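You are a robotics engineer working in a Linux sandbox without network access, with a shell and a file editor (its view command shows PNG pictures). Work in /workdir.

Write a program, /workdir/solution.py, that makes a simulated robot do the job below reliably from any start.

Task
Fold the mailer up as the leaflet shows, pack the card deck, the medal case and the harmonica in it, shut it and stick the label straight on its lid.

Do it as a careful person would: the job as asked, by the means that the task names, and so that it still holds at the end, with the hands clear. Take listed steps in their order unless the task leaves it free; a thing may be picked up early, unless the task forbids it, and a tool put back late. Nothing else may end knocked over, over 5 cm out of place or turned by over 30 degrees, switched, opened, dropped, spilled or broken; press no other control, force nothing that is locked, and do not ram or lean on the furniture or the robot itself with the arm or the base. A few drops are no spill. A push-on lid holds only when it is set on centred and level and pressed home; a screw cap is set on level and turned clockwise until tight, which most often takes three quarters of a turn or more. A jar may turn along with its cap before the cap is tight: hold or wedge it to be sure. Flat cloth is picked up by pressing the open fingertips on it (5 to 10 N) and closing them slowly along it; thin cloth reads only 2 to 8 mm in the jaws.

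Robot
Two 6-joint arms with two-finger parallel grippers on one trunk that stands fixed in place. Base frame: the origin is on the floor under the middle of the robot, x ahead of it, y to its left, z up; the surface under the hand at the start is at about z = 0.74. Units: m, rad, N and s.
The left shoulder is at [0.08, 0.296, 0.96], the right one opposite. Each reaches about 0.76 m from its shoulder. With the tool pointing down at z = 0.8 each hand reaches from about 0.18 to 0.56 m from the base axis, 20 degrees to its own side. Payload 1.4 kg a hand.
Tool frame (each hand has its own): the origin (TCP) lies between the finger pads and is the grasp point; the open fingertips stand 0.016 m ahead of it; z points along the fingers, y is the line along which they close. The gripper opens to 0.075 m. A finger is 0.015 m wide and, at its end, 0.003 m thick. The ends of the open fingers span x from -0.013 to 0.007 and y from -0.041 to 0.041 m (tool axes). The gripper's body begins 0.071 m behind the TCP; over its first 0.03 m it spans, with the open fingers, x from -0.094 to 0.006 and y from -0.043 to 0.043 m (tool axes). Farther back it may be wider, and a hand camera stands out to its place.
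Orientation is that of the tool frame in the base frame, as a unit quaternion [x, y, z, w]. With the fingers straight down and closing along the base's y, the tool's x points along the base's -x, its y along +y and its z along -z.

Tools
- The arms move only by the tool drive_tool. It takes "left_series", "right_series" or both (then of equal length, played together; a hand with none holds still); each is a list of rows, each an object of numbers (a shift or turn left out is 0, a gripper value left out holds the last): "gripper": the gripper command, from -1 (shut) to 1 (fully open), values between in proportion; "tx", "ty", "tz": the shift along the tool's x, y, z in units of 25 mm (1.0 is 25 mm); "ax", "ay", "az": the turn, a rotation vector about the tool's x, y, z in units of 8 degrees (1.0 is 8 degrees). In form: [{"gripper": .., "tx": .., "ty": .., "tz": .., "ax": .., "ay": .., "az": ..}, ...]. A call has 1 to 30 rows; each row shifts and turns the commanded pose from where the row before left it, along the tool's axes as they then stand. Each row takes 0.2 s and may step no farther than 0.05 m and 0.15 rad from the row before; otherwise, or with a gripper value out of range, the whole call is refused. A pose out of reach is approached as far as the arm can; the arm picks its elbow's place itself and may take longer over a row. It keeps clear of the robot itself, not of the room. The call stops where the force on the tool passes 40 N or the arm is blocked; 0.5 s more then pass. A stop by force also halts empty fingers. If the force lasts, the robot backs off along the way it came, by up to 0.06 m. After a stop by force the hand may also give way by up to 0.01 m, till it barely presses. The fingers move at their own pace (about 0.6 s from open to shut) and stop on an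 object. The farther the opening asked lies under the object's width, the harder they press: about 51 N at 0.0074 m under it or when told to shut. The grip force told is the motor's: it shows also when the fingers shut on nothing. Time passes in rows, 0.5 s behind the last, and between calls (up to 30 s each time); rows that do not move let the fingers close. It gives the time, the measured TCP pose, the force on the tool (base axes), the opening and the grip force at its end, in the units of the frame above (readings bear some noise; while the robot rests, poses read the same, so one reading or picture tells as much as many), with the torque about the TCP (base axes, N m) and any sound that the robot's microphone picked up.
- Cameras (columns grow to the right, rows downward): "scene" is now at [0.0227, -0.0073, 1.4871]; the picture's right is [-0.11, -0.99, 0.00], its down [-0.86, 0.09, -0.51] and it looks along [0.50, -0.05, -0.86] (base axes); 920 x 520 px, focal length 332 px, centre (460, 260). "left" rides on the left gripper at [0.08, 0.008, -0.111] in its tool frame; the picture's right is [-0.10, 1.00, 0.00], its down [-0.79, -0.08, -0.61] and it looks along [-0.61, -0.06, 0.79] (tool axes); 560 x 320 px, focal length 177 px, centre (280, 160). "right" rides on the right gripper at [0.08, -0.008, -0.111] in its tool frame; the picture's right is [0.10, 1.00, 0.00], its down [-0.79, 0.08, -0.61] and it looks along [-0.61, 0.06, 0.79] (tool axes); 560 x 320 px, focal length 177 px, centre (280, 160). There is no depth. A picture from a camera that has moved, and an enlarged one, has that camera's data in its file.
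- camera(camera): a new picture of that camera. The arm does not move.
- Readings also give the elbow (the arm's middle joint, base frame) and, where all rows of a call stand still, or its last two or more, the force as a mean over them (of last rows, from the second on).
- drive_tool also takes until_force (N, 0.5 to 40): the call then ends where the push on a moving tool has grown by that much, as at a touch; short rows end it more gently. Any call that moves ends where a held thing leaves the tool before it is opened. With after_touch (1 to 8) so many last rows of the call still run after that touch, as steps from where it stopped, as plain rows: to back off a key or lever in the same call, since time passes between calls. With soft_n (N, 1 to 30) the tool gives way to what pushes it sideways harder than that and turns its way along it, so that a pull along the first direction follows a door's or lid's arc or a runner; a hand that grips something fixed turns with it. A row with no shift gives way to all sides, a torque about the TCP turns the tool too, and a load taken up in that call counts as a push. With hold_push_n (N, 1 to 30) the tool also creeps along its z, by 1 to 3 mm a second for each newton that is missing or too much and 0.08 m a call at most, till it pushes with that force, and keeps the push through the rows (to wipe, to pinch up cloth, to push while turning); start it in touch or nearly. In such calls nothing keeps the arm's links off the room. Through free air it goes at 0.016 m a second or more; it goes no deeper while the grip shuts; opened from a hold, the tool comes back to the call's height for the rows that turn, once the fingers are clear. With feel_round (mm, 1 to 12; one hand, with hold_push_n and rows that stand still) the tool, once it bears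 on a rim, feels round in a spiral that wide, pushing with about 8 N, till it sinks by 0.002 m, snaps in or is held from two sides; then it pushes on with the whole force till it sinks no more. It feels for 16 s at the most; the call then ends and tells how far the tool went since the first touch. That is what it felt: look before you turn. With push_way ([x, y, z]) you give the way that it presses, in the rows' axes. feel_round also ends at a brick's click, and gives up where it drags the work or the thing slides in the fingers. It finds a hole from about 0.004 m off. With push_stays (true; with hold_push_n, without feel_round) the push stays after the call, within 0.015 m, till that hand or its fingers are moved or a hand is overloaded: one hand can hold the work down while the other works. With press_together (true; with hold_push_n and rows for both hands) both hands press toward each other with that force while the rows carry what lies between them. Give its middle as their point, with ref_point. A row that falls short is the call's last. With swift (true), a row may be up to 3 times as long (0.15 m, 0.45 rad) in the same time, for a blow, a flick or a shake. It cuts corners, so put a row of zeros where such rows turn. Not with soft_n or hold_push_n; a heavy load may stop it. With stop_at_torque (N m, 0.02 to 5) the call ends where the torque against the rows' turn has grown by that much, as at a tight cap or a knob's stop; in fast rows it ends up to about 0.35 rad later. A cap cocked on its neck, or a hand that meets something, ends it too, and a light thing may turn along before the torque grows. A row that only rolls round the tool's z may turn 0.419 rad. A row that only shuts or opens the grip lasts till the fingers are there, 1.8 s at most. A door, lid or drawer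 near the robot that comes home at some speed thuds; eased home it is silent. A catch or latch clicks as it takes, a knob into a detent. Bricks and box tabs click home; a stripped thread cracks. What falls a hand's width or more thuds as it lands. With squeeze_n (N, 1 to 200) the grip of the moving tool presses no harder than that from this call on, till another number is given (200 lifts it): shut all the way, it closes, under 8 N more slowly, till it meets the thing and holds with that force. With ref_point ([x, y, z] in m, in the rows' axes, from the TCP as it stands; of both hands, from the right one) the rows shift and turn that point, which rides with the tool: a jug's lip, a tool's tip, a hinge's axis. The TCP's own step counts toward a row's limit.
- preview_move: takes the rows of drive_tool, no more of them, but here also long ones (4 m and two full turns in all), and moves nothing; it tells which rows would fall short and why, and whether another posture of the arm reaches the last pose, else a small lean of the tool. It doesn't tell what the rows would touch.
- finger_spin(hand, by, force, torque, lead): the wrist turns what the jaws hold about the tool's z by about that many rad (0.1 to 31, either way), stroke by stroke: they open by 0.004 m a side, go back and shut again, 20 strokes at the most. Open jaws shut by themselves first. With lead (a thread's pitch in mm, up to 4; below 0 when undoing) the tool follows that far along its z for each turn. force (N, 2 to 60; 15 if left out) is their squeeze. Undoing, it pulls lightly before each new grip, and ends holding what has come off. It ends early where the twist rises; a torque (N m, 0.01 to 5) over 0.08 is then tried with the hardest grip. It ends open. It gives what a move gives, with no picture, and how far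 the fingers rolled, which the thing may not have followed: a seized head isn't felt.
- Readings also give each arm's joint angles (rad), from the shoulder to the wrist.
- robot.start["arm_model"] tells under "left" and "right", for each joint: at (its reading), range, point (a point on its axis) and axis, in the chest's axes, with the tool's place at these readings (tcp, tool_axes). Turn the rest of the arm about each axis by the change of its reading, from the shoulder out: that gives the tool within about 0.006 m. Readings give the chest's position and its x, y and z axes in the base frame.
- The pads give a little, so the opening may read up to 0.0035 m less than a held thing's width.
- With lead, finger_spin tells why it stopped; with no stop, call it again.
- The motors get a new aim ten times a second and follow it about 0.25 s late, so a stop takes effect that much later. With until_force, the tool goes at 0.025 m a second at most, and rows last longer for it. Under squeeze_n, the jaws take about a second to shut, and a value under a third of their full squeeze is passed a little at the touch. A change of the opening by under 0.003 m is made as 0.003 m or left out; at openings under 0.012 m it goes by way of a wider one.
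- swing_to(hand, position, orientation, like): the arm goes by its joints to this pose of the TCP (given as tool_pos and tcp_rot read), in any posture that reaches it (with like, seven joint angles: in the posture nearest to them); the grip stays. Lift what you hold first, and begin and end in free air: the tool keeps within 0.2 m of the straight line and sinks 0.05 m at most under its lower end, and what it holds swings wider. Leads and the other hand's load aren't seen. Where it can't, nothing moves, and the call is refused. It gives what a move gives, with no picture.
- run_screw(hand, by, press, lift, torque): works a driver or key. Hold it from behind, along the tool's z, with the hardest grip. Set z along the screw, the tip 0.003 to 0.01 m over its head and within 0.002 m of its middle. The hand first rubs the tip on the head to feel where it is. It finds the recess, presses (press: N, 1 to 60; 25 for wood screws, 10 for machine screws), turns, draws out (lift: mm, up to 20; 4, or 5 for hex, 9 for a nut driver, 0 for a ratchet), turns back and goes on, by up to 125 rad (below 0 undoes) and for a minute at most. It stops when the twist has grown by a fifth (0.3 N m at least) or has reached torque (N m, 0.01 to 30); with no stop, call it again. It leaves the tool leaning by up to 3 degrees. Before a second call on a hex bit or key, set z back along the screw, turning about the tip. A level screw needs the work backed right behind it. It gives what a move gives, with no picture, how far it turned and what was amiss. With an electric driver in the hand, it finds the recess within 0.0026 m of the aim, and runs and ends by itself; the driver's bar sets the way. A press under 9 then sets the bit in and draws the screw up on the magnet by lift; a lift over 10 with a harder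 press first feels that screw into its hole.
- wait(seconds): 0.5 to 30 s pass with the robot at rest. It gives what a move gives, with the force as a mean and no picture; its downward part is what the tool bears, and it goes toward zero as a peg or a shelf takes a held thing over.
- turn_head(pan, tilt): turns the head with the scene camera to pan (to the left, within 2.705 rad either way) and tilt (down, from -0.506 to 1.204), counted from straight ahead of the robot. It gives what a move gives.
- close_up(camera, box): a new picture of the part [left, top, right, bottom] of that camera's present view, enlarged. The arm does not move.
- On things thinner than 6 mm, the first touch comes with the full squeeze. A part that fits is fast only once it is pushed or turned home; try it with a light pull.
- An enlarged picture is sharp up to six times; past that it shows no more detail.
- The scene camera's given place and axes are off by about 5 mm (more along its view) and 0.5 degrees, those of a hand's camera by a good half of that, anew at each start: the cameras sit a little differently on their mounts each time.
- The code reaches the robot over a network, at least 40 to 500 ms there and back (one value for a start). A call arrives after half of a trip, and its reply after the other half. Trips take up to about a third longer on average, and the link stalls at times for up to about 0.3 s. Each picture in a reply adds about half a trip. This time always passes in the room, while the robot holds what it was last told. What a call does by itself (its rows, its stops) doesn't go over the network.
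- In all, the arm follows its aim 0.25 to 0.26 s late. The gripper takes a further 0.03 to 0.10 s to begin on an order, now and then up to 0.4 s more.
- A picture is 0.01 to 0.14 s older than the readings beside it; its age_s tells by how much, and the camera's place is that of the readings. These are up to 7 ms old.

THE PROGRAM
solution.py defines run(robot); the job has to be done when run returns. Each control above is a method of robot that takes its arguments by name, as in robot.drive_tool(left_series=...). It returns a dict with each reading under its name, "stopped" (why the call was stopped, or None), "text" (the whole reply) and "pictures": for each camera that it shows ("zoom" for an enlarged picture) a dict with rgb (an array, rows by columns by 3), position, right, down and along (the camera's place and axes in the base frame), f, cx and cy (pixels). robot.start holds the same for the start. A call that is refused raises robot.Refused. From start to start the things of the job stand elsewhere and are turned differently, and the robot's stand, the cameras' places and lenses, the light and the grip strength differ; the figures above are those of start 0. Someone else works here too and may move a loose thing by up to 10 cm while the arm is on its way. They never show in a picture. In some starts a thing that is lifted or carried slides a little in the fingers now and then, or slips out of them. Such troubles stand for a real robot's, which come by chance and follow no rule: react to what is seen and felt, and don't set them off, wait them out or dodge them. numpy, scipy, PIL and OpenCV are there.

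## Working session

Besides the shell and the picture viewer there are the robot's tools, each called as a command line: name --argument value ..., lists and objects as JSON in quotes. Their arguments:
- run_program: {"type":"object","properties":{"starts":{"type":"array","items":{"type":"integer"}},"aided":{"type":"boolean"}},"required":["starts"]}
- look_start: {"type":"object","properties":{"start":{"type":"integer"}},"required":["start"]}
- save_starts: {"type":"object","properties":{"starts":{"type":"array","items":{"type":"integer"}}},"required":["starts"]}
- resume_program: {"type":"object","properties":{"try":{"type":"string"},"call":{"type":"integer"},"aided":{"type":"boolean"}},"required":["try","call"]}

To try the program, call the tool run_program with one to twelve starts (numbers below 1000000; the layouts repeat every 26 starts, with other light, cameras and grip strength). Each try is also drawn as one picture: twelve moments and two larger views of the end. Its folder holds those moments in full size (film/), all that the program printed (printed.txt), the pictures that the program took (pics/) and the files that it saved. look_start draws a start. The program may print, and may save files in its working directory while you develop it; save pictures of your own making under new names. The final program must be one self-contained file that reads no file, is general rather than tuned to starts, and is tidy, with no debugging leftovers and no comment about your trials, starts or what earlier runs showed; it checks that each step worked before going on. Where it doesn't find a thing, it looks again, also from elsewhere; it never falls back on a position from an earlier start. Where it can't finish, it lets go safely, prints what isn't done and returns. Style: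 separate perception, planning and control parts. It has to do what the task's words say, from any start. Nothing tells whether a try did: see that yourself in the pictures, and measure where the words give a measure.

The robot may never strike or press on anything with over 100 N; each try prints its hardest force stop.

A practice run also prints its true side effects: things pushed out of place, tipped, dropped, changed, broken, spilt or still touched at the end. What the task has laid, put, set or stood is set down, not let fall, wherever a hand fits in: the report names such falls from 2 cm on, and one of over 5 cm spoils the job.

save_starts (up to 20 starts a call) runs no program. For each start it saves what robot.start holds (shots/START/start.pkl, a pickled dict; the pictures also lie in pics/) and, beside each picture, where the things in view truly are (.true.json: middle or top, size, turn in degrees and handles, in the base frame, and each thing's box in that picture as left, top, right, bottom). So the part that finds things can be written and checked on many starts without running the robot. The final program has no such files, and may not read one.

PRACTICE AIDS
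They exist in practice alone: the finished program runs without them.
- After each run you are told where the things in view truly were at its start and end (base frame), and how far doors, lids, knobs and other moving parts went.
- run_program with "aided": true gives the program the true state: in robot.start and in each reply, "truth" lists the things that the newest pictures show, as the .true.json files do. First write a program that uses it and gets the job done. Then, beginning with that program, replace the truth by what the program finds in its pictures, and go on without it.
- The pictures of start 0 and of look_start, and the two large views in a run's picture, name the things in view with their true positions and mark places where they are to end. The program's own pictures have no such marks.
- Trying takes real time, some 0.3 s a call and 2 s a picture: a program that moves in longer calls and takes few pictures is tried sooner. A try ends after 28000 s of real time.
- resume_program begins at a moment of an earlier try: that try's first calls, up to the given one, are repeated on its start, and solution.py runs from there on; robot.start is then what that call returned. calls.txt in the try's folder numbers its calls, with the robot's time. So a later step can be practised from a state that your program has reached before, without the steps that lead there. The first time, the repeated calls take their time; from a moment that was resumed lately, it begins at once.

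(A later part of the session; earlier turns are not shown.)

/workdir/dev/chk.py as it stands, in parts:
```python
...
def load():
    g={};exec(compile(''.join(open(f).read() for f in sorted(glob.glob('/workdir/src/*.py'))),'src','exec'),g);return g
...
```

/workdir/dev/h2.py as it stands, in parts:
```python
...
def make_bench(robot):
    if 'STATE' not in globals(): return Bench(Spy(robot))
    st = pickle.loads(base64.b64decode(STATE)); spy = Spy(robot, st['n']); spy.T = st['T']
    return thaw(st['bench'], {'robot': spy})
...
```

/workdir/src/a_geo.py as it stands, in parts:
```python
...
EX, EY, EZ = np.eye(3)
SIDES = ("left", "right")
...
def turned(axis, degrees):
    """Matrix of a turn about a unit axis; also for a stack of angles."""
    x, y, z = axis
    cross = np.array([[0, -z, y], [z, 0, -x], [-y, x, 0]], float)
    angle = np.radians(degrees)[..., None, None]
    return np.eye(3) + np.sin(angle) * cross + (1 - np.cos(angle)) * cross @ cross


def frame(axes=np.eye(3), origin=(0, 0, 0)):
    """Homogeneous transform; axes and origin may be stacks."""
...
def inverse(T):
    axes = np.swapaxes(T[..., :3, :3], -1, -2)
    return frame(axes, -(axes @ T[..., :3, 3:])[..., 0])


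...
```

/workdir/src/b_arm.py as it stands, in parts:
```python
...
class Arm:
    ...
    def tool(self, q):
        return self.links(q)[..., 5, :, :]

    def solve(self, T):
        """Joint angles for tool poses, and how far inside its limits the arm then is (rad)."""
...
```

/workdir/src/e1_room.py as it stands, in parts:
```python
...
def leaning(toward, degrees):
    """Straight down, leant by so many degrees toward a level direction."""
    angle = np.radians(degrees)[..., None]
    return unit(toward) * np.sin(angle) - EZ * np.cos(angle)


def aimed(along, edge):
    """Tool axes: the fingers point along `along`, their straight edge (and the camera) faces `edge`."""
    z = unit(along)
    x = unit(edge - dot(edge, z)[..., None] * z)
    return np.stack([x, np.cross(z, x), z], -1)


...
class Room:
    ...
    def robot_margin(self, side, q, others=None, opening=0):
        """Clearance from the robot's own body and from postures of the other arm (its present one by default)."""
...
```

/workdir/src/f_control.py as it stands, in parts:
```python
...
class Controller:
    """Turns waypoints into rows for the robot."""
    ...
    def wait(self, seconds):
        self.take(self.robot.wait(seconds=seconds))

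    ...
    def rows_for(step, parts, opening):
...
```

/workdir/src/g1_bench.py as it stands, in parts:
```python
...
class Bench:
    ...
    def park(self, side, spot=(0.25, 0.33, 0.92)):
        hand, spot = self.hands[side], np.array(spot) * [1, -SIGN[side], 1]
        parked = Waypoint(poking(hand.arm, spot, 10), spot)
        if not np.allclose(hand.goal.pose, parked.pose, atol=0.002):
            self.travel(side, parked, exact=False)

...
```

```bash
cd /workdir && cat dev/h2.py exp/t2.py exp/dbg.py exp/all.py dev/dry.py dev/dryfix.py dev/ed.py; cat src/d5_eyes.py src/d1_view.py
```

```text
# ---------------------------------------------------------------- dev harness
import pickle, base64, time, traceback
np.set_printoptions(suppress=True, linewidth=200)
LOG = open('log.txt', 'w')
def log(*a): print(*a, file=LOG, flush=True)
def mm(v): return np.round(np.asarray(v) * 1e3, 1) if np.ndim(v) else round(float(v) * 1e3, 1)
def short(n): return ''.join(w[0] for w in n.split()).upper() if n != 'lid' else 'LID'
class Spy:
    def __init__(s, robot, n0=0):
        s._r = robot; s.start = robot.start; s.Refused = robot.Refused; s.n = n0; s.T = {}; s.fresh = {}; s.last = robot.start; s.seen = set(); s.pics = 0
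        s.note(robot.start)
    def note(s, r):
        t = r.get('truth') or []
        if isinstance(t, dict): t = t.get('things', [])
        if t: s.fresh = {x['name']: x for x in t}; s.T.update(s.fresh)
        for l in r.get('text', '').split('\n'):
            if l.strip() and not l.startswith(('time', 'left_', 'right_', 'chest', 'head pan', 'left joints allow', 'right joints allow', 'taken')) and 'of its own' not in l and 'pic' not in l:
                log('   TEXT', s.n, l[:200])
        if r.get('stopped'): log('   STOP', s.n, r['stopped'])
    def __getattr__(s, name):
        f = getattr(s._r, name)
        def call(**k):
            try: r = f(**k)
            except s.Refused as e: log('   REFUSED', s.n, name, str(e)[:200]); raise
            s.n += 1; s.note(r); s.pics += name in ('camera', 'close_up')
            if 'left_tool_pos' in r: s.last = r
            return r
        return call
def freeze(o, memo):
    if isinstance(o, Spy): return ('@robot',)
    if isinstance(o, dict): return {k: freeze(v, memo) for k, v in o.items()}
    if isinstance(o, list): return [freeze(v, memo) for v in o]
    if type(o).__name__ in globals() and hasattr(o, '__dict__'):
        if id(o) in memo: return ('@ref', id(o))
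        memo[id(o)] = 1
        return ('@obj', id(o), type(o).__name__, {k: freeze(v, memo) for k, v in vars(o).items() if not (isinstance(o, View) and np.size(v) > 999)})
    return o
def thaw(o, memo):
    if isinstance(o, dict): return {k: thaw(v, memo) for k, v in o.items()}
    if isinstance(o, list): return [thaw(v, memo) for v in o]
    if isinstance(o, tuple) and len(o) and isinstance(o[0], str) and o[0][0] == '@':
        if o[0] == '@robot': return memo['robot']
        if o[0] == '@obj':
            x = memo[o[1]] = object.__new__(globals()[o[2]]); vars(x).update(thaw(o[3], memo))
        return memo[o[1]]
    return o
def checkpoint(b, name):
    pickle.dump({'n': b.robot.n, 'T': b.robot.T, 'name': name, 'bench': freeze(b, {})}, open(f'cp_{name}.pkl', 'wb'))
    log('CHECKPOINT', name, b.robot.n, 'pics', b.robot.pics, 't %.0f' % b.robot.last.get('time', 0), 'cpu %.0f' % time.process_time())
def make_bench(robot):
    if 'STATE' not in globals(): return Bench(Spy(robot))
    st = pickle.loads(base64.b64decode(STATE)); spy = Spy(robot, st['n']); spy.T = st['T']
    return thaw(st['bench'], {'robot': spy})
def log_things(b):
    T = b.robot.T
    for n, P, per in [('mailer', b.mailer.pose, 360), ('label', b.label, 360)] + [(n, b.room.blocks[n].pose, 180) for n in ITEMS if n in b.room.blocks]:
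        if n in T and P is not None: log('  THING', n, np.round(P[:2, 3], 3), '%.0f' % yaw_of(P), 'err', mm(P[:2, 3] - T[n]['centre'][:2]), '%.1f' % wrap(yaw_of(P) - T[n]['yaw'], per))
def angles_text(m, T, doubt=None, fresh=()):
    out = []
    for n in CREASES:
        t = T.get('mailer ' + n, {}).get('now') if 'mailer ' + n in fresh else None; a = m.angles[n]
        if n in (doubt or {}) or (t is not None and abs(t - a) > 3) or (t is None and doubt is None and abs(a) > 3):
            out.append('%s=%.0f' % (short(n), a) + ('' if t is None else '(%.0f)' % t) + ('?%.0f' % doubt[n] if n in (doubt or {}) and doubt[n] > 2 else ''))
    return ' '.join(out)
_look = Bench.look
def look(s, expected=None, hands=(), slid=0.004):
    fresh = set(); note = s.robot.note
    def note2(r): note(r); fresh.update(s.robot.fresh)
    s.robot.note = note2; before = s.mailer; doubt, wrong = _look(s, expected, hands, slid); del s.robot.note; m = s.mailer; t = s.robot.T.get('mailer')
    log('  LOOK', s.robot.n, '%.3f %.3f %.1f' % (m.x, m.y, m.yaw), 'e%+.0f,%+.0f,%+.1f' % (*mm(np.subtract((m.x, m.y), t['centre'][:2])), wrap(m.yaw - t['yaw'])) if t else '', 'w%.2f' % wrong, angles_text(m, s.robot.T, {n: doubt[n] for n in expected or {}}, fresh))
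    keep(s, 1 + len(hands))
    return doubt, wrong
Bench.look = look
def trace(name, show=lambda r, *a: ''):
    f = globals()[name]
    def g(*a, **k):
        b = next((x for x in a if isinstance(x, Bench)), None); n = b.robot.n if b else ''
        r = f(*a, **k); log(' ', name, n, *[x for x in a if isinstance(x, str)], show(r, *a)); return r
    globals()[name] = g
def vec(v): return '(' + ' '.join('%.2f' % x for x in v) + ')'
trace('plan_transfer', lambda r, *a: '%s m%.0f to %s' % (r[0], r[3] * 1e3, vec(r[2][:2, 3])))
trace('plan_pokes', lambda r, *a: 'm%.0f' % (r[1] * 1e3))
trace('plan_stations', lambda r, *a: ' '.join(vec(m.numbers()[:3]) for m in r[0].values()))
trace('measure_blank', lambda r, b, m: '%.3f %.3f %.1f' % tuple(b.mailer.numbers()[:3]) + ' w%.2f' % r[1])
trace('plan_drag', lambda r, room, st: r and '%d/%d span %.2f to %s' % (len(r['left']), len(st), np.linalg.norm(r['left'][0] - r['right'][0]), vec(st[len(r['left']) - 1].numbers()[:3])))
trace('plan_hold', lambda r, *a: r[0] and 'F%.0f o%.0f m%.0f' % (-r[0].force[2], r[0].opening * 1e3, r[1] * 1e3))
trace('plan_label', lambda r, *a: '%s %s %s %s' % (*r[:3], vec(r[3].numbers()[:3])))
trace('label_on_lid', lambda r, b: (r is not None and '%s %.1f' % (mm(r[:2, 3]), yaw_of(r)), {k: v for k, v in b.robot.T.get('label', {}).items() if k in ('centre', 'yaw', 'tilt', 'foot_top_z')}))
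trace('find_item', lambda r, *a: '%s %.0f s%.2f' % (vec(r[0].centre[:2]), r[0].yaw, r[1]))
for _n in ('draw_item', 'move_item', 'straighten_back_wall'): trace(_n)
_view = View.__init__
def view_init(s, picture, *a): _view(s, picture, *a); s.rgb = picture['rgb']; SHOWN.append(s); del SHOWN[:-3]
View.__init__ = view_init; SHOWN = []; BENCHES = []
def overlay(v, b):
    im = np.ascontiguousarray((255 * (v.rgb[..., ::-1] / 255.) ** .8).astype(np.uint8)); k = 920 / im.shape[1]; im = cv2.resize(im, (920, 520), interpolation=cv2.INTER_CUBIC)
    def dots(P, c):
        for p in v.pixels(P[(P - v.eye) @ v.pose[:3, 2] > .02]): cv2.circle(im, tuple(int(x) for x in np.clip((p + .5) * k, -9, 999)), 1, c, -1)
    F = stacked_frames(b.mailer.numbers()); P = np.einsum('nij,nj->ni', F[RIM.panel][:, :3, :3], RIM.points) + F[RIM.panel][:, :3, 3]
    dots(P[nearness(F, v.eye, P - v.eye) < 1 + .004 / np.linalg.norm(P - v.eye, axis=1)], (255, 255, 0))
    for h in b.hands.values(): dots(place(h.pose, [TIP + [x, y * h.opening / 2, 0] for x in (-.005, 0, .005) for y in (-1, 1)]), (0, 0, 255))
    return im
def keep(b, count):
    if not isinstance(b.robot._r.start.get('truth'), type(None)) or 1:
        for i, v in enumerate(SHOWN[-count:]): cv2.imwrite('ov_%03d_%d.jpg' % (b.robot.n, i), overlay(v, b), [1, 85])
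def snap(b, *cams):
    for c in cams: b.eyes.from_hand(c) if c in SIDES else b.eyes.close_up(b.mailer.point(0, 0, .05), .16) if isinstance(c, str) else b.eyes.close_up(c, .06)
    keep(b, len(cams)); log('  SNAP', b.robot.n, angles_text(b.mailer, b.robot.T, None, b.robot.fresh))
def st(b, side, tag=''):
    h = b.hands[side]; I = inverse(b.mailer.pose); r = lambda v: '(' + ' '.join('%.0f' % x for x in v) + ')'
    log(f"   {b.robot.n:3d} {tag} {side[0]} at{r(1e3 * place(I, place(h.pose, h.goal.point)))} miss{r(1e3 * I[:3, :3] @ h.miss())} F{r(I[:3, :3] @ h.force())} w{h.opening * 1e3:.0f}")
_follow = Controller.follow; VERBOSE = [0]
def follow(s, pace=0.008, **paths):
    _follow(s, pace, **paths)
    if VERBOSE[0] and BENCHES:
        name = [f.name for f in traceback.extract_stack() if f.name not in ('follow', 'move', 'g')][-1]
        for side in paths: st(BENCHES[-1], side, name)
Controller.follow = follow
_init = Setback.__init__
def setback_init(s, *a):
    Exception.__init__(s, *a); log('  SETBACK', BENCHES[-1].robot.n if BENCHES else '', *a, '<', ' '.join(f.name for f in traceback.extract_stack()[-7:-1] if f.name not in ('g', '<lambda>', 'follow', 'move', 'play', 'go', 'run', 'carry_out')))
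Setback.__init__ = setback_init
def go(robot, last=99, tries=None):
    global TRIES
    TRIES = tries or TRIES
    b = make_bench(robot); BENCHES.append(b); k0 = int(pickle.loads(base64.b64decode(STATE))['name'].split('_')[0]) if 'STATE' in globals() else 0
    vars(b.control).setdefault('clicks', 0)
    if b.stations and 'lid' not in b.stations: b.stations['lid'] = Mailer(.425, 0, -90)
    try:
        for k, (name, step, creases) in enumerate(STEPS[:last + 1]):
            if k < k0: continue
            if k > max(2, k0): checkpoint(b, str(k))
            log('==', k, name); trouble = carry_out(b, step, creases)
            if trouble: log('GAVE UP', k, trouble); print('GAVE UP', k, trouble); b.stand_back(); return
        checkpoint(b, str(k + 1)); print('DONE', k)
    except Exception: log('FAILED', b.robot.n, ''.join(l for l in traceback.format_exc().splitlines(True) if not l.startswith('    '))[-700:]); print('CRASH', k)
_fwo = fold_wall_over
def fold_wall_over(b, wall): checkpoint(b, '5_' + wall[:4]); _fwo(b, wall)
_rs = roll_side
def roll_side(b, side): checkpoint(b, '%d_roll' % (6 + (side == 'left'))); _rs(b, side)
def run(robot): VERBOSE[0] = 1; go(robot)
_tr = Bench.travel
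def tr(s, side, w, margin=.02, skip=(), exact=True):
    try: _tr(s, side, w, margin, skip, exact)
    except Setback:
        h = s.hands[side]; q, slack = h.arm.reach(w.pose); op = max(h.opening, w.opening or 0)
        log('   NOWAY slack %.2f' % slack, np.round(h.aim, 2), np.round(q, 2), op)
        for x in (h.aim, q): log('     ', {k: (mm(a), mm(b)) for k, (a, b) in s.room.gaps(side, x, op).items() if min(a, b) < .03})
        raise
Bench.travel = tr
def run(robot): go(robot)
"""Dry run of solution.py: ideal robot, perception faked."""
import sys,os,re,io,time,numpy as np;sys.path.insert(0,'/workdir/dev');import u
from mock import mock_bench
from scipy.spatial.transform import Rotation as Ro
class R:
    class Refused(Exception): pass
    def __init__(s,S): s.start=u.start(S);s.r={k:v for k,v in s.start.items() if k not in('truth','pictures')};s.rows=0;s.r['text']='';s.w={'left':0,'right':0}
    def drive_tool(s,**k):
        for h in('left','right'):
            for w in k.get(h+'_series') or []:
                A=Ro.from_quat(s.r[h+'_tcp_rot']);t=np.array([w.get(a,0) for a in('tx','ty','tz')])*.025;v=np.radians([w.get(a,0)*8 for a in('ax','ay','az')])
                assert np.linalg.norm(t)<=.05 and np.linalg.norm(v)<=.15
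                s.r[h+'_tool_pos']=list(s.r[h+'_tool_pos']+A.apply(t));s.r[h+'_tcp_rot']=list((A*Ro.from_rotvec(v)).as_quat());s.rows+=1
                if 'gripper' in w:
                    if (w['gripper']+1)/2*.075>s.w[h]+.002 and s.r[h+'_width']<=s.w[h]: s.w[h]=0
                    s.r[h+'_width']=max(s.w[h],(w['gripper']+1)/2*.075)
        return dict(s.r)
    def __getattr__(s,n): return lambda **k:dict(s.r,pictures=s.start['pictures'])
os.makedirs('/tmp/dry%d'%os.getpid(),exist_ok=True);os.chdir('/tmp/dry%d'%os.getpid())
SRC=open('/workdir/solution.py').read()
pat=sys.argv[2] if len(sys.argv)>2 else 'FAILED|File|Setback|Error'
for S in eval(sys.argv[1]):
    g={};exec(compile(SRC,'solution.py','exec'),g);g.pop('STATE',0);r=R(S);m=mock_bench(g,S);t0=time.time()
    def find_mailer(b): b.room.table,b.room.blocks,b.room.mailer,b.label=m.room.table,m.room.blocks,m.room.mailer,m.label
    g['STEPS']=(('',find_mailer,None),('',lambda b:0,None),('',lambda b:0,None))+g['STEPS'][3:]
    sight=lambda *a:True
    g['sight_thing']=sight;g['find_blank']=lambda v:(None,1);g['measure_blank']=lambda b,r:0
    for n in('overview','close_up','from_hand'): setattr(g['Eyes'],n,lambda s,*a:s.scene)
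    g['fit_mailer']=lambda v,m,s:(m,s*0,0)
    pd=g['plan_drag']
    def plan_drag(room,st):
        t=pd(room,st);g['NEXT']=t and st[len(t['left'])-1];return t
    g['plan_drag']=plan_drag;da=g['drag_along']
    def drag(b,t,*a): da(b,t,*a);b.room.mailer=g['NEXT']
    g['drag_along']=drag;rel=g['Bench'].release;di=g['draw_item']
    def draw(b,n):
        di(b,n);B=b.room.blocks[n];b.room.blocks[n]=g['Block'](B.centre-[.1,0,0],B.yaw,B.size)
    g['draw_item']=draw
    exec(open('/workdir/dev/dryfix.py').read(),g)
    g['run'](r);print(S,'rows',r.rows,'t%.0f'%(time.time()-t0),'|'.join(l.strip() for l in open('log.txt') if re.search(pat,l))[-600:],flush=True)
_grip=Controller.grip
def grip(s,side,force):
    if force==12:
        p=place(s.hands[side].pose,TIP);bl=BENCH[0].room.blocks
        s.robot._r.w[side]=ITEMS[min((n for n in ITEMS if n in bl),key=lambda n:np.linalg.norm(bl[n].centre-p))][1]
    _grip(s,side,force)
Controller.grip=grip
BENCH=[];_mb=make_bench
def make_bench(r): BENCH.append(_mb(r));return BENCH[0]

_pinch=Bench.pinch
def pinch(s,opening=.03,**grips):
    with suppress(Setback) if 0 else __import__('contextlib').nullcontext():
        try: _pinch(s,opening,**grips)
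        except Setback as e:
            if 'jaws' not in str(e): raise
Bench.pinch=pinch
_lk=Bench.look
def lk(s,expected=None,hands=(),slid=.004):
    e=dict(expected or {})
    for k,(a,sp) in e.items():
        if 'ear' in k and a==80: e[k]=(85,sp)
        if k=='back wall' and a==10: e[k]=(12,sp)
        if k=='lid' and a==80: e[k]=(90,sp)
        if a==85 and sp==15: e[k]=(90,sp)
    return _lk(s,e,hands,slid)
Bench.look=lk
_ls=lock_side
def lock_side(b,s): _ls(b,s);b.control.clicks+=2
_n=[0]
def label_on_lid(b):
    _n[0]+=1
    return None if _n[0]==1 else np.eye(4)
def sub(f,old,new,n=1):
    f='/workdir/'+(f if '/' in f else 'src/'+f+'.py');s=open(f).read();assert s.count(old)>=1,(f,old);assert n==0 or s.count(old)==n,(f,s.count(old),old);open(f,'w').write(s.replace(old,new))
def between(f,a,b,new):
    f='/workdir/'+(f if '/' in f else 'src/'+f+'.py');s=open(f).read();i=s.index(a);j=s.index(b,i+1) if b else len(s);open(f,'w').write(s[:i]+new+s[j:])


# ======================================================================
# Perception: the cameras
# ======================================================================

class Eyes:
    """Takes pictures, and keeps what is known about the cameras."""

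    def __init__(self, robot, hands):
        self.robot, self.hands = robot, hands
        first = {name: View(picture) for name, picture in robot.start["pictures"].items()}
        self.tints = {name: view.tint for name, view in first.items()}
        self.mounts = {side: inverse(hands[side].read_pose) @ first[side].stated for side in SIDES}
        self.scene = first["scene"]
        self.scene_correction = np.eye(4)

    def overview(self):
        picture = self.robot.camera(camera="scene")["pictures"]["scene"]
        self.scene = View(picture, self.scene_correction, self.tints["scene"])
        return self.scene

    def close_up(self, points, border):
        """An enlarged view from the head that holds the points and a border (m) around them."""
        size, pixels = self.scene.size, self.scene.pixels(np.reshape(points, (-1, 3)))
        extent = np.ptp(pixels, axis=0) + 2 * border * self.scene.scale(np.reshape(points, (-1, 3)).mean(0))
        extent = size * np.clip(np.max(extent / size), 1 / 7, 1)
        corner = np.clip((pixels.min(0) + pixels.max(0) - extent) / 2, 0, size - extent)
        reply = self.robot.close_up(camera="scene", box=np.r_[corner, corner + extent].astype(int).tolist())
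        return View(reply["pictures"]["zoom"], self.scene_correction, self.tints["scene"])

    def from_hand(self, side):
        hand = self.hands[side]
        correction = camera_correction(hand.arm, hand.q, self.mounts[side], hand.arm.errors)
        picture = self.robot.camera(camera=side)["pictures"][side]
        return View(picture, correction, self.tints[side])


# ======================================================================
# Perception: pictures
# ======================================================================

class View:
    """A picture and its camera, with the pixels sorted by colour."""

    def __init__(self, picture, correction=np.eye(4), tint=None):
        axes = Rotation.from_matrix(np.transpose([picture[name] for name in ("right", "down", "along")])).as_matrix()
        self.stated = frame(axes, picture["position"])
        self.pose = correction @ self.stated
        self.f, self.centre = picture["f"], np.array([picture["cx"], picture["cy"]]) - 0.5
        self.size = np.array(picture["rgb"].shape[1::-1])
        logs = np.log(cv2.GaussianBlur(picture["rgb"].astype(np.float32), (0, 0), 0.8) + 6)
        self.light = logs[..., 1]
        chroma = logs[..., ::2] - logs[..., 1:2]
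        self.tint = self.table_tint(chroma) if tint is None else tint
        self.red, self.blue = np.moveaxis(chroma - self.tint.astype(np.float32), -1, 0)
        self.cardness = np.clip((self.red - 0.04) / 0.2, 0, 1)
        self.table = (np.abs(self.red) < 0.06) & (self.blue < 0.1) & (self.blue > -0.6)
        self.card = (self.red > 0.17) & (self.red < 0.4 - 0.15 * self.blue) & (self.blue < -0.07)
        ground = self.light[(self.table & (self.blue < 0.05)) | self.card]
        self.ground_light = np.median(ground if len(ground) else self.light)

    @property
    def eye(self):
        return self.pose[:3, 3]

    def table_tint(self, chroma):
        """The table's colour: of the two common hues where the table must be, the card's is the redder."""
        spots = np.stack(np.meshgrid(np.arange(0.3, 0.7, 0.008), np.arange(-0.55, 0.55, 0.008), TABLE_Z), -1)
        values, light = (self.sample(image, spots.reshape(-1, 3), np.nan) for image in (chroma, self.light))
        values = values[(values.sum(1) < -0.1) & (light > np.nanpercentile(np.r_[light, 0], 80) - 0.6)]
        if len(values) < 50:
            return np.zeros(2)
        support = np.sum(np.all(np.abs(values[::5, None] - values) < [0.02, 0.05], axis=-1), axis=1)
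        least_red = values[::5][support > support.max() / 5, 0].min()
        return np.median(values[values[:, 0] < least_red + 0.1], axis=0)

    def pixels(self, points):
        local = (points - self.eye) @ self.pose[:3, :3]
        return self.centre + self.f * local[..., :2] / np.maximum(local[..., 2:], 1e-4)

    def rays(self, pixels):
        local = np.concatenate([(pixels - self.centre) / self.f, np.ones_like(pixels[..., :1])], -1)
        return local @ self.pose[:3, :3].T

    def at_height(self, pixels, z):
        rays = self.rays(np.asarray(pixels, float))
        return self.eye + rays * ((z - self.eye[2]) / np.minimum(rays[..., 2:], -1e-3))

    def sample(self, image, points, outside=0):
        """The image's values where the points show in it."""
        pixels = np.clip(self.pixels(points), -9, 9999).astype(np.float32).reshape(-1, 2)
        grid = np.resize(pixels, (len(pixels) // 512 + 1, 512, 2))
        values = cv2.remap(image.astype(np.float32, copy=False), grid, None, cv2.INTER_LINEAR,
                           borderValue=(outside,) * 4)
        return values.reshape(-1, *image.shape[2:])[:len(pixels)].reshape(points.shape[:-1] + image.shape[2:])

    def scale(self, point):
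        """Pixels to a metre at a point's distance."""
        return self.f / np.linalg.norm(point - self.eye)

    def known(self, width):
        """Pixels that show card or table and are at least `width` pixels away from anything else."""
        plain = cv2.morphologyEx((self.card | self.table).astype(np.uint8), cv2.MORPH_CLOSE, disc(width))
        return cv2.erode(plain, disc(width)).astype(np.float32)


def disc(radius):
    return cv2.getStructuringElement(cv2.MORPH_ELLIPSE, (2 * round(radius) + 1,) * 2)


def peaks(profiles, offsets):
    """Where each profile peaks, near peaks being preferred, and how high."""
    index = np.clip(np.argmax(profiles * (1 - 0.5 * (offsets / offsets[-1]) ** 2), axis=1), 1, len(offsets) - 2)
    before, top, after = (profiles[np.arange(len(index)), index + k] for k in (-1, 0, 1))
    shift = np.clip((before - after) / np.minimum(2 * (before - 2 * top + after), -1e-9), -1, 1)
    return offsets[index] + shift * (offsets[1] - offsets[0]), np.where((top >= before) & (top >= after), top, 0)


def robust_step(rates, misses, weights, softness, pull, spread):
    """Least-squares change of some numbers that minds outliers little; the prior wants the change `pull`."""
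    change = np.zeros(len(spread))
    for _ in range(4):
        trust = weights / (1 + ((misses - rates @ change) / softness) ** 2)
        information = rates.T * trust @ rates + np.diag(spread ** -2.0)
        change = np.linalg.solve(information, rates.T @ (trust * misses) + pull / spread ** 2)
    return change, information
```

```bash
cd /workdir && cat src/b_arm.py | sed -n 1,160p; sed -n '/== 7/,$p' runs/073_start3/log.txt | cut -c1-220 | head -50
```

```text
# ======================================================================
# Model of an arm
# ======================================================================

UPPER_ARM, FOREARM, FOREARM_OFFSET, WRIST_LINK = 0.264, 0.245, 0.060, 0.074
SHOULDER_OFFSET = 0.020
TCP_FROM_WRIST = np.array([0.044, 0.0, 0.1664])
USED_JOINTS = [0, 1, 3, 4, 5, 6]
LINK_MASSES = (1.47, 0.98, 0.47, 0.40, 0.60)
JOINT_STIFFNESS = np.array([80.0, 80.0, 80.0, 10.0, 10.0, 10.0])
JOINT_LAG = np.array([0.0025, 0.005, 0.003, 0.002, 0.004, 0.0035])
TIP = np.array([0.001, 0.0, 0.016])
WIDE_OPEN = 0.075

# Spread of an arm's errors: joint zeros, tilt and shift of its foot, shift and turn of its camera, sag.
ERROR_SPREAD = np.repeat([0.04, 0.04, 0.014, 0.009, 0.003, 0.005, 0.003, 0.003], 3)


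def capsule_spheres(capsules):
    """Rows (link, x, y, z, radius) that fill capsules given as (link, end, end, radius)."""
    rows = []
    for link, a, b, radius in capsules:
        count = int(np.ceil(np.linalg.norm(np.subtract(a, b)) / max(radius, 0.008))) + 1
        rows += [(link, *centre, radius) for centre in np.linspace(a, b, count)]
    return np.array(rows)


BODY_SPHERES = capsule_spheres(
    [(5, (x, -0.029, -0.086), (x, 0.029, -0.086), 0.018) for x in (-0.078, -0.055, -0.033, -0.010)]
    + [(5, (-0.01, 0, -0.115), (0.07, 0, -0.118), 0.010), (5, (0.087, 0, -0.12), (0.087, 0, -0.12), 0.021),
       (4, (0, 0, 0), (0, 0, 0.06), 0.034), (3, (-0.04, 0, 0.074), (-0.066, 0, 0.074), 0.039),
       (3, (-0.04, 0, 0.03), (-0.05, 0, 0.06), 0.027), (3, (0, -0.02, 0), (0, 0.02, 0), 0.034),
       (2, (-0.055, 0, 0.02), (-0.06, 0, 0.22), 0.037), (2, (0, -0.02, 0), (0, 0.02, 0), 0.042),
       (1, (0, 0, 0.12), (0, 0, 0.24), 0.04)])

# A finger is a wedge: by height z, the far end of its slanted edge and its half thickness.
FINGER_SPHERES = capsule_spheres(
    [(5, (0.006 - r, r, z), (far + r, r, z), r) for z, far, r in (
        (0.0145, -0.005, 0.0015), (0.008, -0.012, 0.0025), (0.0, -0.020, 0.0037), (-0.01, -0.030, 0.0052),
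        (-0.021, -0.041, 0.0068), (-0.034, -0.054, 0.0087), (-0.047, -0.073, 0.0105), (-0.06, -0.094, 0.0125))])
NO_LOAD = np.zeros((0, 5))


class Arm:
    """Kinematics of one arm. Joint angles and poses may be stacks."""

    def __init__(self, start, side):
        self.side = side
        model = start["arm_model"][side]
        self.limits = np.array(model["range"])[USED_JOINTS]
        points = np.array(model["point"]) + start["chest position"]
        self.base = np.array([points[0][0], points[0][1], points[1][2]])
        self.errors = np.zeros(len(ERROR_SPREAD))
        self.load = NO_LOAD

    def links(self, q):
        """Frames of the turret, upper arm, forearm, wrist link, wrist and tool."""
        q = np.asarray(q, float)
        zero = np.zeros_like(q[..., 0])
        out = np.stack([np.cos(q[..., 0]), -np.sin(q[..., 0]), zero], -1)
        across = np.stack([np.sin(q[..., 0]), np.cos(q[..., 0]), zero], -1)

        def pitched(angle):
            c, s = np.cos(angle)[..., None], np.sin(angle)[..., None]
            return out * c - EZ * s, out * s + EZ * c

        def axes(x, y, z):
            return np.stack([x, y, z], -1)

        x2, z2 = pitched(q[..., 1])
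        x3, z3 = pitched(q[..., 1] + q[..., 2])
        x4, z4 = pitched(q[..., 1] + q[..., 2] + q[..., 3])
        shoulder = self.base + SHOULDER_OFFSET * out
        elbow = shoulder + UPPER_ARM * z2
        knuckle = elbow + FOREARM * z3 - FOREARM_OFFSET * x3
        wrist = knuckle + WRIST_LINK * z4
        c5, s5, c6, s6 = (f(q[..., j, None]) for j in (4, 5) for f in (np.cos, np.sin))
        z5, y5 = z4 * s5 - across * c5, across * s5 + z4 * c5
        tool = axes(x4 * c6 - y5 * s6, x4 * s6 + y5 * c6, z5)
        all_axes = [axes(out, across, EZ + 0 * out), axes(x2, across, z2), axes(x3, across, z3),
                    axes(x4, across, z4), axes(x4, y5, z5), tool]
        origins = [self.base + 0 * out, shoulder, elbow, knuckle, wrist, wrist + tool @ TCP_FROM_WRIST]
        return frame(np.stack(all_axes, -3), np.stack(origins, -2))

    def tool(self, q):
        return self.links(q)[..., 5, :, :]

    def solve(self, T):
        """Joint angles for tool poses, and how far inside its limits the arm then is (rad)."""
        x, z = T[..., :3, 0], T[..., :3, 2]
        wrist = T[..., :3, 3] - T[..., :3, :3] @ TCP_FROM_WRIST - self.base
        q1 = -np.arctan2(wrist[..., 1], wrist[..., 0])
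        out = np.stack([np.cos(q1), -np.sin(q1), 0 * q1], -1)
        across = np.stack([np.sin(q1), np.cos(q1), 0 * q1], -1)
        pitch = np.arctan2(dot(z, out), z[..., 2]) % (2 * np.pi)
        q5 = np.arccos(np.clip(-dot(z, across), -1, 1))
        x4 = out * np.cos(pitch)[..., None] - EZ * np.sin(pitch)[..., None]
        q6 = np.arctan2(-dot(x, np.cross(z, x4)), dot(x, x4))
        r = dot(wrist, out) - SHOULDER_OFFSET - WRIST_LINK * np.sin(pitch)
        h = wrist[..., 2] - WRIST_LINK * np.cos(pitch)
        lower = np.hypot(FOREARM, FOREARM_OFFSET)
        cosine = (r * r + h * h - UPPER_ARM ** 2 - lower ** 2) / (2 * UPPER_ARM * lower)
        bend = np.arccos(np.clip(cosine, -1, 1))
        q2 = np.arctan2(r, h) - np.arctan2(lower * np.sin(bend), UPPER_ARM + lower * np.cos(bend))
        q3 = bend + np.arctan2(FOREARM_OFFSET, FOREARM)
        q = np.stack([q1, q2, q3, pitch - q2 - q3, q5, q6], -1)
        slack = np.minimum(q - self.limits[:, 0], self.limits[:, 1] - q).min(-1)
        return q, np.minimum(slack, (0.985 - cosine) * 2)

    def jacobian(self, q, point=(0, 0, 0)):
        """Rates of a tool point's place and of the tool's turn, by joint."""
        L = self.links(q)
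        axes = np.stack([-L[..., 0, :3, 2], L[..., 1, :3, 1], L[..., 2, :3, 1], L[..., 3, :3, 1],
                         -L[..., 4, :3, 0], -L[..., 5, :3, 2]], -2)
        arms = place(L[..., 5, :, :], point)[..., None, :] - L[..., :3, 3][..., [0, 1, 2, 3, 4, 4], :]
        return np.swapaxes(np.concatenate([np.cross(axes, arms), axes], -1), -1, -2)

    def weight_torques(self, q):
        """Torque of the arm's own weight on each joint (N m)."""
        L = self.links(q)
        origins = L[..., :3, 3]
        centres = [(origins[..., 1, :] + origins[..., 2, :]) / 2, (origins[..., 2, :] + origins[..., 3, :]) / 2,
                   (origins[..., 3, :] + origins[..., 4, :]) / 2, origins[..., 4, :],
                   place(L[..., 5, :, :], [-0.04, 0, -0.1])]
        axes = [L[..., 1, :3, 1], L[..., 2, :3, 1], L[..., 3, :3, 1], -L[..., 4, :3, 0], -L[..., 5, :3, 2]]
        torques = np.zeros(np.shape(q))
        for j, pivot in enumerate((1, 2, 3, 4, 4)):
            for mass, centre in zip(LINK_MASSES[j:], centres[j:]):
                lever = centre - origins[..., pivot, :]
                torques[..., j + 1] += 9.81 * mass * dot(np.cross(lever, -EZ), axes[j])
        return torques

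    def mount(self, errors):
        """How the arm's foot truly stands, against where it is said to stand."""
        tilt = rotation(errors[6:9])
        return frame(tilt, self.base + errors[9:12] - tilt @ self.base)

    def true_links(self, q, errors=None):
        errors = self.errors if errors is None else errors
        bent = q + errors[:6] + errors[18:24] * self.weight_torques(q)
        return self.mount(errors) @ self.links(bent)

    def true_tool(self, q, errors=None):
        return self.true_links(q, errors)[..., 5, :, :]

    def reach(self, T):
        """Motor angles that truly bring the tool to T, and the slack to the limits."""
        bent, stretch = self.solve(inverse(self.mount(self.errors)) @ T)
        q = bent - self.errors[:6] - self.errors[18:24] * self.weight_torques(bent)
        stretch = np.minimum(stretch, self.solve(self.tool(q))[1])
        return q, stretch

    def spheres(self, q, opening):
        """Centres and radii of spheres that cover the arm; the fingers' come first."""
        fingers = np.concatenate([(FINGER_SPHERES + [0, 0, opening / 2, 0, 0]) * [1, 1, s, 1, 1] for s in (1, -1)])
        table = np.concatenate([fingers, BODY_SPHERES, self.load])
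        L = self.true_links(q)[..., table[:, 0].astype(int), :, :]
        return (L[..., :3, :3] @ table[:, 1:4, None])[..., 0] + L[..., :3, 3], table[:, 4]
== 7 fold the left side
   268 pinch r at(55 -59 61) miss(-0 -0 -0) F(-1 0 -2) w3
   269 hold_box_at r at(55 -60 60) miss(-1 2 0) F(-0 0 -1) w3
   270 hold_box_at r at(57 -62 58) miss(-3 4 3) F(-1 0 -15) w3
  LOOK 271 0.391 0.000 -90.2 e+5,-5,-0.2 w0.11 FW=90(89) BW=85(88) LID=3(-1) RFE=86(90) RBE=83(90) RLW=-4(-15) RWT=87(80) RIW=84(99)
  plan_pokes  left m6
   275 fold_ear l at(-62 33 15) miss(1 -2 1) F(2 1 -0) w0
   277 fold_ear l at(-146 28 60) miss(0 -0 0) F(-1 -0 0) w0
  LOOK 279 0.393 0.002 -90.7 e+7,-3,-0.7 w0.17 BW=86 LBE=81(81) LLW=4(1) RFE=86(90) RWT=87(80) RIW=84(99)
  plan_pokes  left m8
   TEXT 281 left hand out of reach, approached as far as the arm can: row 10 (row 10: the arm would meet the robot's body; short by 0.015 m and 0.017 rad)
   REFUSED 281 swing_to it found no way there; nothing moved
  SETBACK 281 the left hand does not get there < fold_ear tr travel glide send
   NOWAY slack 0.21 [ 0.01  0.42  2.84 -0.81  0.93  0.24] [ 0.1   0.58  2.85 -1.03  0.86  0.6 ] 0.0
      {'table': (12.5, 36.4), 'mailer': (11.0, 62.2)}
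      {'table': (13.4, 35.1), 'platform': (112.5, 17.0), 'mailer': (4.4, 47.7)}
   TEXT 282 left hand out of reach, approached as far as the arm can: row 5 (row 5: the arm would meet the robot's body; short by 0.009 m and 0.0 rad)
   REFUSED 282 swing_to it found no way there; nothing moved
  SETBACK 282 the left hand does not get there < stand_back let_go send
   283 let_go r at(94 -63 95) miss(-0 -0 -0) F(0 -0 1) w18
  LOOK 289 0.392 0.001 -90.0 e+7,-4,+0.0 w0.04 BW=86 LFE=-2(-1) LBE=80 LOW=2(0)?2 LWT=-2(-0)?15 LIW=-1(0)?16 RFE=85(90) RLW=-5(-15) RWT=87(80)
  LOOK 290 0.392 0.001 -89.9 e+7,-4,+0.1 w0.03 BW=86 LFE=-1(-1)?2 LBE=80 LOW=2(0) LWT=-2(-0)?7 LIW=-2(0)?7 RFE=85(90) RLW=-6(-15) RWT=87(80)
   294 pinch r at(55 -60 60) miss(0 -0 0) F(-1 0 -1) w3
   295 hold_box_at r at(56 -60 60) miss(-0 1 0) F(1 -0 1) w3
   296 hold_box_at r at(58 -61 57) miss(-3 3 3) F(-1 0 -16) w3
  LOOK 297 0.392 0.001 -89.7 e+6,-4,-0.7 w0.10 FW=89(89) RFE=85(90) RBE=82(90) RLW=-7(-15) RWT=87(80) RIW=84(99)
  plan_pokes  left m8
  SETBACK 297 the left hand has no clear way < fold_side fold_ear tr travel
   NOWAY slack 0.19 [-0.18 -0.36  2.26  1.04  1.6  -0.02] [ 0.11  0.58  2.86 -1.05  0.87  0.62] 0.015
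      {}
      {'table': (7.9, 35.6), 'platform': (106.6, 15.0), 'mailer': (0.6, 44.5)}
   298 let_go r at(92 -62 95) miss(0 -0 -0) F(1 -0 1) w18
  LOOK 303 0.392 0.001 -89.6 e+7,-4,-0.6 w0.04 BW=87 LFE=-2(-1) LBE=80 LOW=2(0)?2 LWT=-2(-0)?15 LIW=-0(0)?16 RFE=85(90) RLW=-9(-15) RWT=87(80)
  LOOK 304 0.392 0.001 -89.7 e+7,-4,-0.7 w0.04 BW=87 LFE=-2(-1) LBE=80 LOW=1(0) LWT=-2(-0)?7 LIW=0(0)?7 RFE=85(90) RLW=-12(-15) RWT=87(80)
   308 pinch r at(55 -61 59) miss(-0 1 1) F(-0 0 -1) w3
   309 hold_box_at r at(57 -60 59) miss(-1 2 2) F(1 0 1) w3
   310 hold_box_at r at(59 -62 57) miss(-3 4 4) F(0 0 -14) w3
  LOOK 311 0.392 0.001 -89.8 e+8,-4,-0.8 w0.11 FW=88(89) RFE=85(90) RBE=82(90) RLW=-11(-15) RWT=88(80) RIW=85(99)
  plan_pokes  left m8
  SETBACK 311 the left hand has no clear way < fold_side fold_ear tr travel
   NOWAY slack 0.19 [-0.18 -0.36  2.26  1.04  1.6  -0.02] [ 0.11  0.59  2.87 -1.06  0.87  0.62] 0.015
      {}
      {'table': (7.7, 35.3), 'platform': (105.9, 14.9), 'mailer': (-0.3, 46.3)}
   312 let_go r at(93 -62 94) miss(-0 -1 -0) F(1 -0 2) w18
  LOOK 317 0.391 0.001 -89.9 e+8,-4,+0.1 w0.04 BW=87 LFE=-2(-1) LBE=79 LOW=1(0) LWT=-2(-0)?15 LIW=1(0)?16 RFE=85(90) RWT=88(80)
  LOOK 318 0.391 0.001 -90.0 e+8,-4,+0.0 w0.05 BW=87 LFE=-2(-1) LBE=79 LOW=1(0) LWT=-2(-0)?7 LIW=1(0)?7 RFE=85(90) RWT=89(80)
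   322 pinch r at(55 -60 59) miss(-0 1 2) F(-0 0 -0) w3
   323 hold_box_at r at(57 -60 59) miss(-1 3 1) F(1 0 0) w3
   324 hold_box_at r at(59 -62 57) miss(-3 4 4) F(0 0 -14) w3
  LOOK 325 0.390 0.001 -89.7 e+7,-4,-0.7 w0.10 FW=89(89) RFE=85(90) RBE=82(90) RWT=88(80) RIW=86(99)
```

```bash
cd /workdir && cat dev/chk.py dev/mock.py; grep -h "LOOK" runs/07[23]_start*/log.txt | grep -o " w[0-9.]*" | sort | uniq -c | tr '\n' ' '; grep -h "would meet\|out of reach" runs/0[5-7]*/log.txt | cut -c1-200 | sed 's/TEXT [0-9]*//' | sort | uniq -c | sort -rn | head -12
```

```text
# offline check of strokes: chk(g,b,side,path,shapes)
import sys;sys.path.insert(0,'/workdir/dev')
import glob,numpy as np,u
from mock import mock_bench
np.set_printoptions(suppress=True,linewidth=200,precision=2)
def load():
    g={};exec(compile(''.join(open(f).read() for f in sorted(glob.glob('/workdir/src/*.py'))),'src','exec'),g);return g
def chk(b,side,path,shapes=None,tag=''):
    h=b.hands[side];q,s=h.arm.reach(np.array([w.pose for w in path]));_,push=h.motor_aims(path);s2=h.arm.solve(h.arm.tool(q+push))[1]
    out=[]
    for k,w in enumerate(path):
        G=b.room.gaps(side,q[k],w.opening or 0,mailer=shapes[k*len(shapes)//len(path)] if shapes else None,skip=['arm','card deck','medal case','harmonica'])
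        n=min(G,key=lambda n:G[n][1]);out.append((G[n][1],n,k))
    print(tag,side,'slack %.2f@%d cmd %.2f'%(s.min(),s.argmin(),s2.min()),'give %.2f'%abs(push).max(),'body %.0f %s@%d'%(min(out)[0]*1e3,*min(out)[1:]),'n',len(path))
import u,numpy as np
def mock_bench(g,S):
    st=u.start(S);T=u.truth(S)
    class R: start=st
    b=g['Bench'](R);r=b.room;Block=g['Block'];Z=.74
    r.table,depth=g['find_table'](b.eyes.scene);t=T['mailer'];r.mailer=g['Mailer'](*t['centre'][:2],t['yaw'])
    c=r.table.corners;r.table=g['Panel']([(x,y) for x,y in ((c[:,0].min(),c[:,1].min()),(1,c[:,1].min()),(1,c[:,1].max()),(c[:,0].min(),c[:,1].max()))])
    right,left=np.percentile(r.table.corners[:,1],[0,100])
    r.blocks.update({"leaflet": Block((max(depth,.74) + 0.1, 0, Z), 0, (0.2, 2, 0.5)),"left end": Block((0.5, max(left, 0.5) + 0.12, Z), 0, (2, 0.2, 2)),"right end": Block((0.5, min(right, -0.5) - 0.15, Z), 0, (2, 0.2, 0.2))})
    t=T['label'];b.label=g['level'](*t['centre'][:2],t['yaw'],.815);r.blocks['feeder']=g['feeder_under'](b.label)
    for n,s in g['ITEMS'].items(): r.blocks[n]=Block((*T[n]['centre'][:2],Z+.0085),T[n]['yaw'],s)
    return b
      1  w0.02      22  w0.03      22  w0.04       5  w0.05       6  w0.06       7  w0.07       9  w0.08       3  w0.09       9  w0.10       3  w0.11       5  w0.12       4  w0.13       3  w0.14       6  w0.15       6  w0.16       8  w0.17       3  w0.18      20  w0.19       2  w0.20       3  w0.21       3  w0.22       3  w0.23       2  w0.24       2  w0.25       3  w0.26       1  w0.27       2  w0.28       2  w0.29       3  w0.30       4  w0.33       1  w0.34       2  w0.38       2  w0.40       1  w0.43       2  w0.46       1  w0.48       1  w0.52       2  w0.56       1  w0.60       2  w0.99       1  w1.09       2     left hand out of reach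, approached as far as the arm can: row 7 (row 7: the arm would meet the other arm; short by 0.007 m and 0.017 rad)
      1     right hand out of reach, approached as far as the arm can: row 4 (row 4: the arm would meet the other arm; short by 0.005 m and 0.0 rad)
      1     left hand out of reach, approached as far as the arm can: row 9 (row 9: the arm would meet the robot's body; short by 0.008 m and 0.017 rad)
      1     left hand out of reach, approached as far as the arm can: row 5 (row 5: the arm would meet the robot's body; short by 0.009 m and 0.0 rad)
      1     left hand out of reach, approached as far as the arm can: row 3 (row 3: the arm would meet the other arm; short by 0.004 m and 0.0 rad)
      1     left hand out of reach, approached as far as the arm can: row 3 (row 3: the arm would meet the other arm; short by 0.003 m and 0.035 rad)
      1     left hand out of reach, approached as far as the arm can: row 3 (row 3: the arm would meet the other arm; short by 0.003 m and 0.017 rad)
      1     left hand out of reach, approached as far as the arm can: row 28 (row 28: the arm would meet the other arm; short by 0.004 m and 0.035 rad)
      1     left hand out of reach, approached as far as the arm can: row 25 (row 25: the arm would meet the other arm; short by 0.003 m and 0.017 rad)
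      1     left hand out of reach, approached as far as the arm can: row 21 (row 21: the arm would meet the other arm; short by 0.003 m and 0.0 rad)
      1     left hand out of reach, approached as far as the arm can: row 2 (row 2: the arm would meet the other arm; short by 0.011 m and 0.035 rad)
      1     left hand out of reach, approached as far as the arm can: row 2 (row 2: the arm would meet the other arm; short by 0.01 m and 0.035 rad)
```

```bash
cd /workdir; cat > exp/pv.py <<'E'
def run(robot):
    b = make_bench(robot); rnd = np.random.default_rng(1); out = []
    import re
    for side in SIDES:
        b.park(side, (0.33, 0.42, 0.95))
    side = 'left'; h = b.hands[side]; arm = h.arm
    b.park(side, (0.42, 0.3, 0.9)); b.control.wait(1)
    q0 = h.q.copy(); n = 0
    while n < 170:
        tip = rnd.uniform([0.12, -0.12, 0.75], [0.42, 0.55, 0.95]); ways = turned(EZ, rnd.uniform(0, 360, 2)) @ EX
        q, slack = arm.solve(frame(aimed(leaning(ways[0], rnd.uniform(0, 70)), ways[1]), tip))
        if slack < 0.03 or b.room.robot_margin(side, q, []) > (0.05 if n % 2 else 0.0) and q[2] < 2.8: continue
        Q = np.linspace(q0, q, 31); T = arm.tool(Q); T[0] = h.read_pose
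        if arm.solve(T)[1].min() < 0.02: continue
        rows = [Controller.rows_for(inverse(a) @ c, 1, None)[0] for a, c in zip(T[:-1], T[1:])]
        n += 1
        try: text = robot.preview_move(left_series=rows)['text']
        except robot.Refused as e: text = 'REFUSED ' + str(e)
        out.append((Q, text))
    pickle.dump(out, open('pv.pkl', 'wb'))
E
dev/mk pv
```

```text
(no output)
```

run_program --starts '[3]' --aided true

```text
start 3: the program ran to its end; ended at 41 s after 174 calls; force stops 0; side effects: none; picture: runs/074_start3/film.png
truly, at the start (base frame, m): mailer middle [0.328, -0.069, 0.741], turned -108.0 degrees; card deck middle [0.415, 0.39, 0.748], turned 166.0 degrees; mailer inside top [0.332, -0.071, 0.743], turned -108.0 degrees; medal case middle [0.487, 0.222, 0.748], turned -22.0 degrees; harmonica middle [0.244, -0.434, 0.748], turned 170.0 degrees; label middle [0.351, -0.479, 0.815], turned -103.0 degrees; mailer left front ear middle [0.277, 0.075, 0.741], turned to -0.0 degrees (shut 90.0, open 0.0); mailer right back ear middle [0.379, -0.214, 0.741], turned to 0.0 degrees (shut 90.0, open 0.0); mailer right wall top middle [0.273, -0.235, 0.741], turned to 0.0 degrees (shut 90.0, open 0.0); mailer right outer wall middle [0.286, -0.198, 0.741], turned to -0.0 degrees (shut 90.0, open 0.0); mailer right inner wall middle [0.261, -0.273, 0.741], turned to 0.0 degrees (shut 90.0, open 0.0); mailer front wall middle [0.238, -0.04, 0.741], turned to -0.0 degrees (shut 90.0, open 0.0); mailer left outer wall middle [0.371, 0.059, 0.741], turned to -0.0 degrees (shut 90.0, open 0.0); mailer left wall top middle [0.383, 0.097, 0.741], turned to 0.0 degrees (shut 90.0, open 0.0); mailer right lid wing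 middle [0.472, -0.238, 0.741], turned to 0.0 degrees (shut 90.0, open 0.0); mailer left inner wall middle [0.395, 0.134, 0.741], turned to 0.0 degrees (shut 90.0, open 0.0)
truly, at the end (base frame, m): mailer middle [0.328, -0.069, 0.741], turned -108.0 degrees; card deck middle [0.415, 0.39, 0.748], turned 166.0 degrees; mailer inside top [0.332, -0.071, 0.743], turned -108.0 degrees; medal case middle [0.487, 0.222, 0.748], turned -22.0 degrees; harmonica middle [0.244, -0.434, 0.748], turned 170.0 degrees; label middle [0.351, -0.479, 0.815], turned -103.0 degrees; label feeder middle [0.388, -0.488, 0.777], turned -103.0 degrees; mailer left inner wall middle [0.395, 0.134, 0.741], turned to 0.0 degrees (shut 90.0, open 0.0); mailer left wall top middle [0.383, 0.097, 0.741], turned to 0.0 degrees (shut 90.0, open 0.0); mailer right inner wall middle [0.261, -0.273, 0.741], turned to 0.0 degrees (shut 90.0, open 0.0); mailer right wall top middle [0.273, -0.235, 0.741], turned to 0.0 degrees (shut 90.0, open 0.0); mailer left outer wall middle [0.371, 0.059, 0.741], turned to -0.0 degrees (shut 90.0, open 0.0); mailer right back ear middle [0.379, -0.214, 0.741], turned to 0.0 degrees (shut 90.0, open 0.0); mailer left front ear middle [0.277, 0.075, 0.741], turned to -0.0 degrees (shut 90.0, open 0.0); mailer right outer wall middle [0.286, -0.198, 0.741], turned to -0.0 degrees (shut 90.0, open 0.0); mailer right lid wing middle [0.472, -0.238, 0.741], turned to 0.0 degrees (shut 90.0, open 0.0)
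truly, parts that move: mailer left front ear turns from 90 (shut) to 0 (open) degrees: -0 at the start, -0 to -0 on the way, -0 at the end; mailer right back ear turns from 90 (shut) to 0 (open) degrees: 0 at the start, 0 to 0 on the way, 0 at the end; mailer right wall top turns from 90 (shut) to 0 (open) degrees: 0 at the start, 0 to 0 on the way, 0 at the end; mailer right outer wall turns from 90 (shut) to 0 (open) degrees: -0 at the start, -0 to -0 on the way, -0 at the end; mailer right inner wall turns from 90 (shut) to 0 (open) degrees: 0 at the start, 0 to 0 on the way, 0 at the end; mailer front wall turns from 90 (shut) to 0 (open) degrees: -0 at the start, -0 to -0 on the way, -0 at the end; mailer left outer wall turns from 90 (shut) to 0 (open) degrees: -0 at the start, -0 to -0 on the way, -0 at the end; mailer left wall top turns from 90 (shut) to 0 (open) degrees: 0 at the start, 0 to 0 on the way, 0 at the end
```

```bash
cd /workdir; python3 -c "
import pickle,glob
o=pickle.load(open(glob.glob('runs/074*/pv.pkl')[0],'rb'))
for Q,t in o[:4]: print(t[:500]);print()"
```

```text
left hand would fall short: row 23, 24, 25, 26, 27, 28, 29, 30 (row 23: the arm would meet the robot's body; short by 0.005 m and 0.052 rad; no clear posture reaches the last pose from here)

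every row is in reach

left hand would fall short: row 25, 26, 27, 28, 29, 30 (row 25: the arm would meet the robot's body; short by 0.01 m and 0.035 rad; no clear posture reaches the last pose from here)

every row is in reach
```

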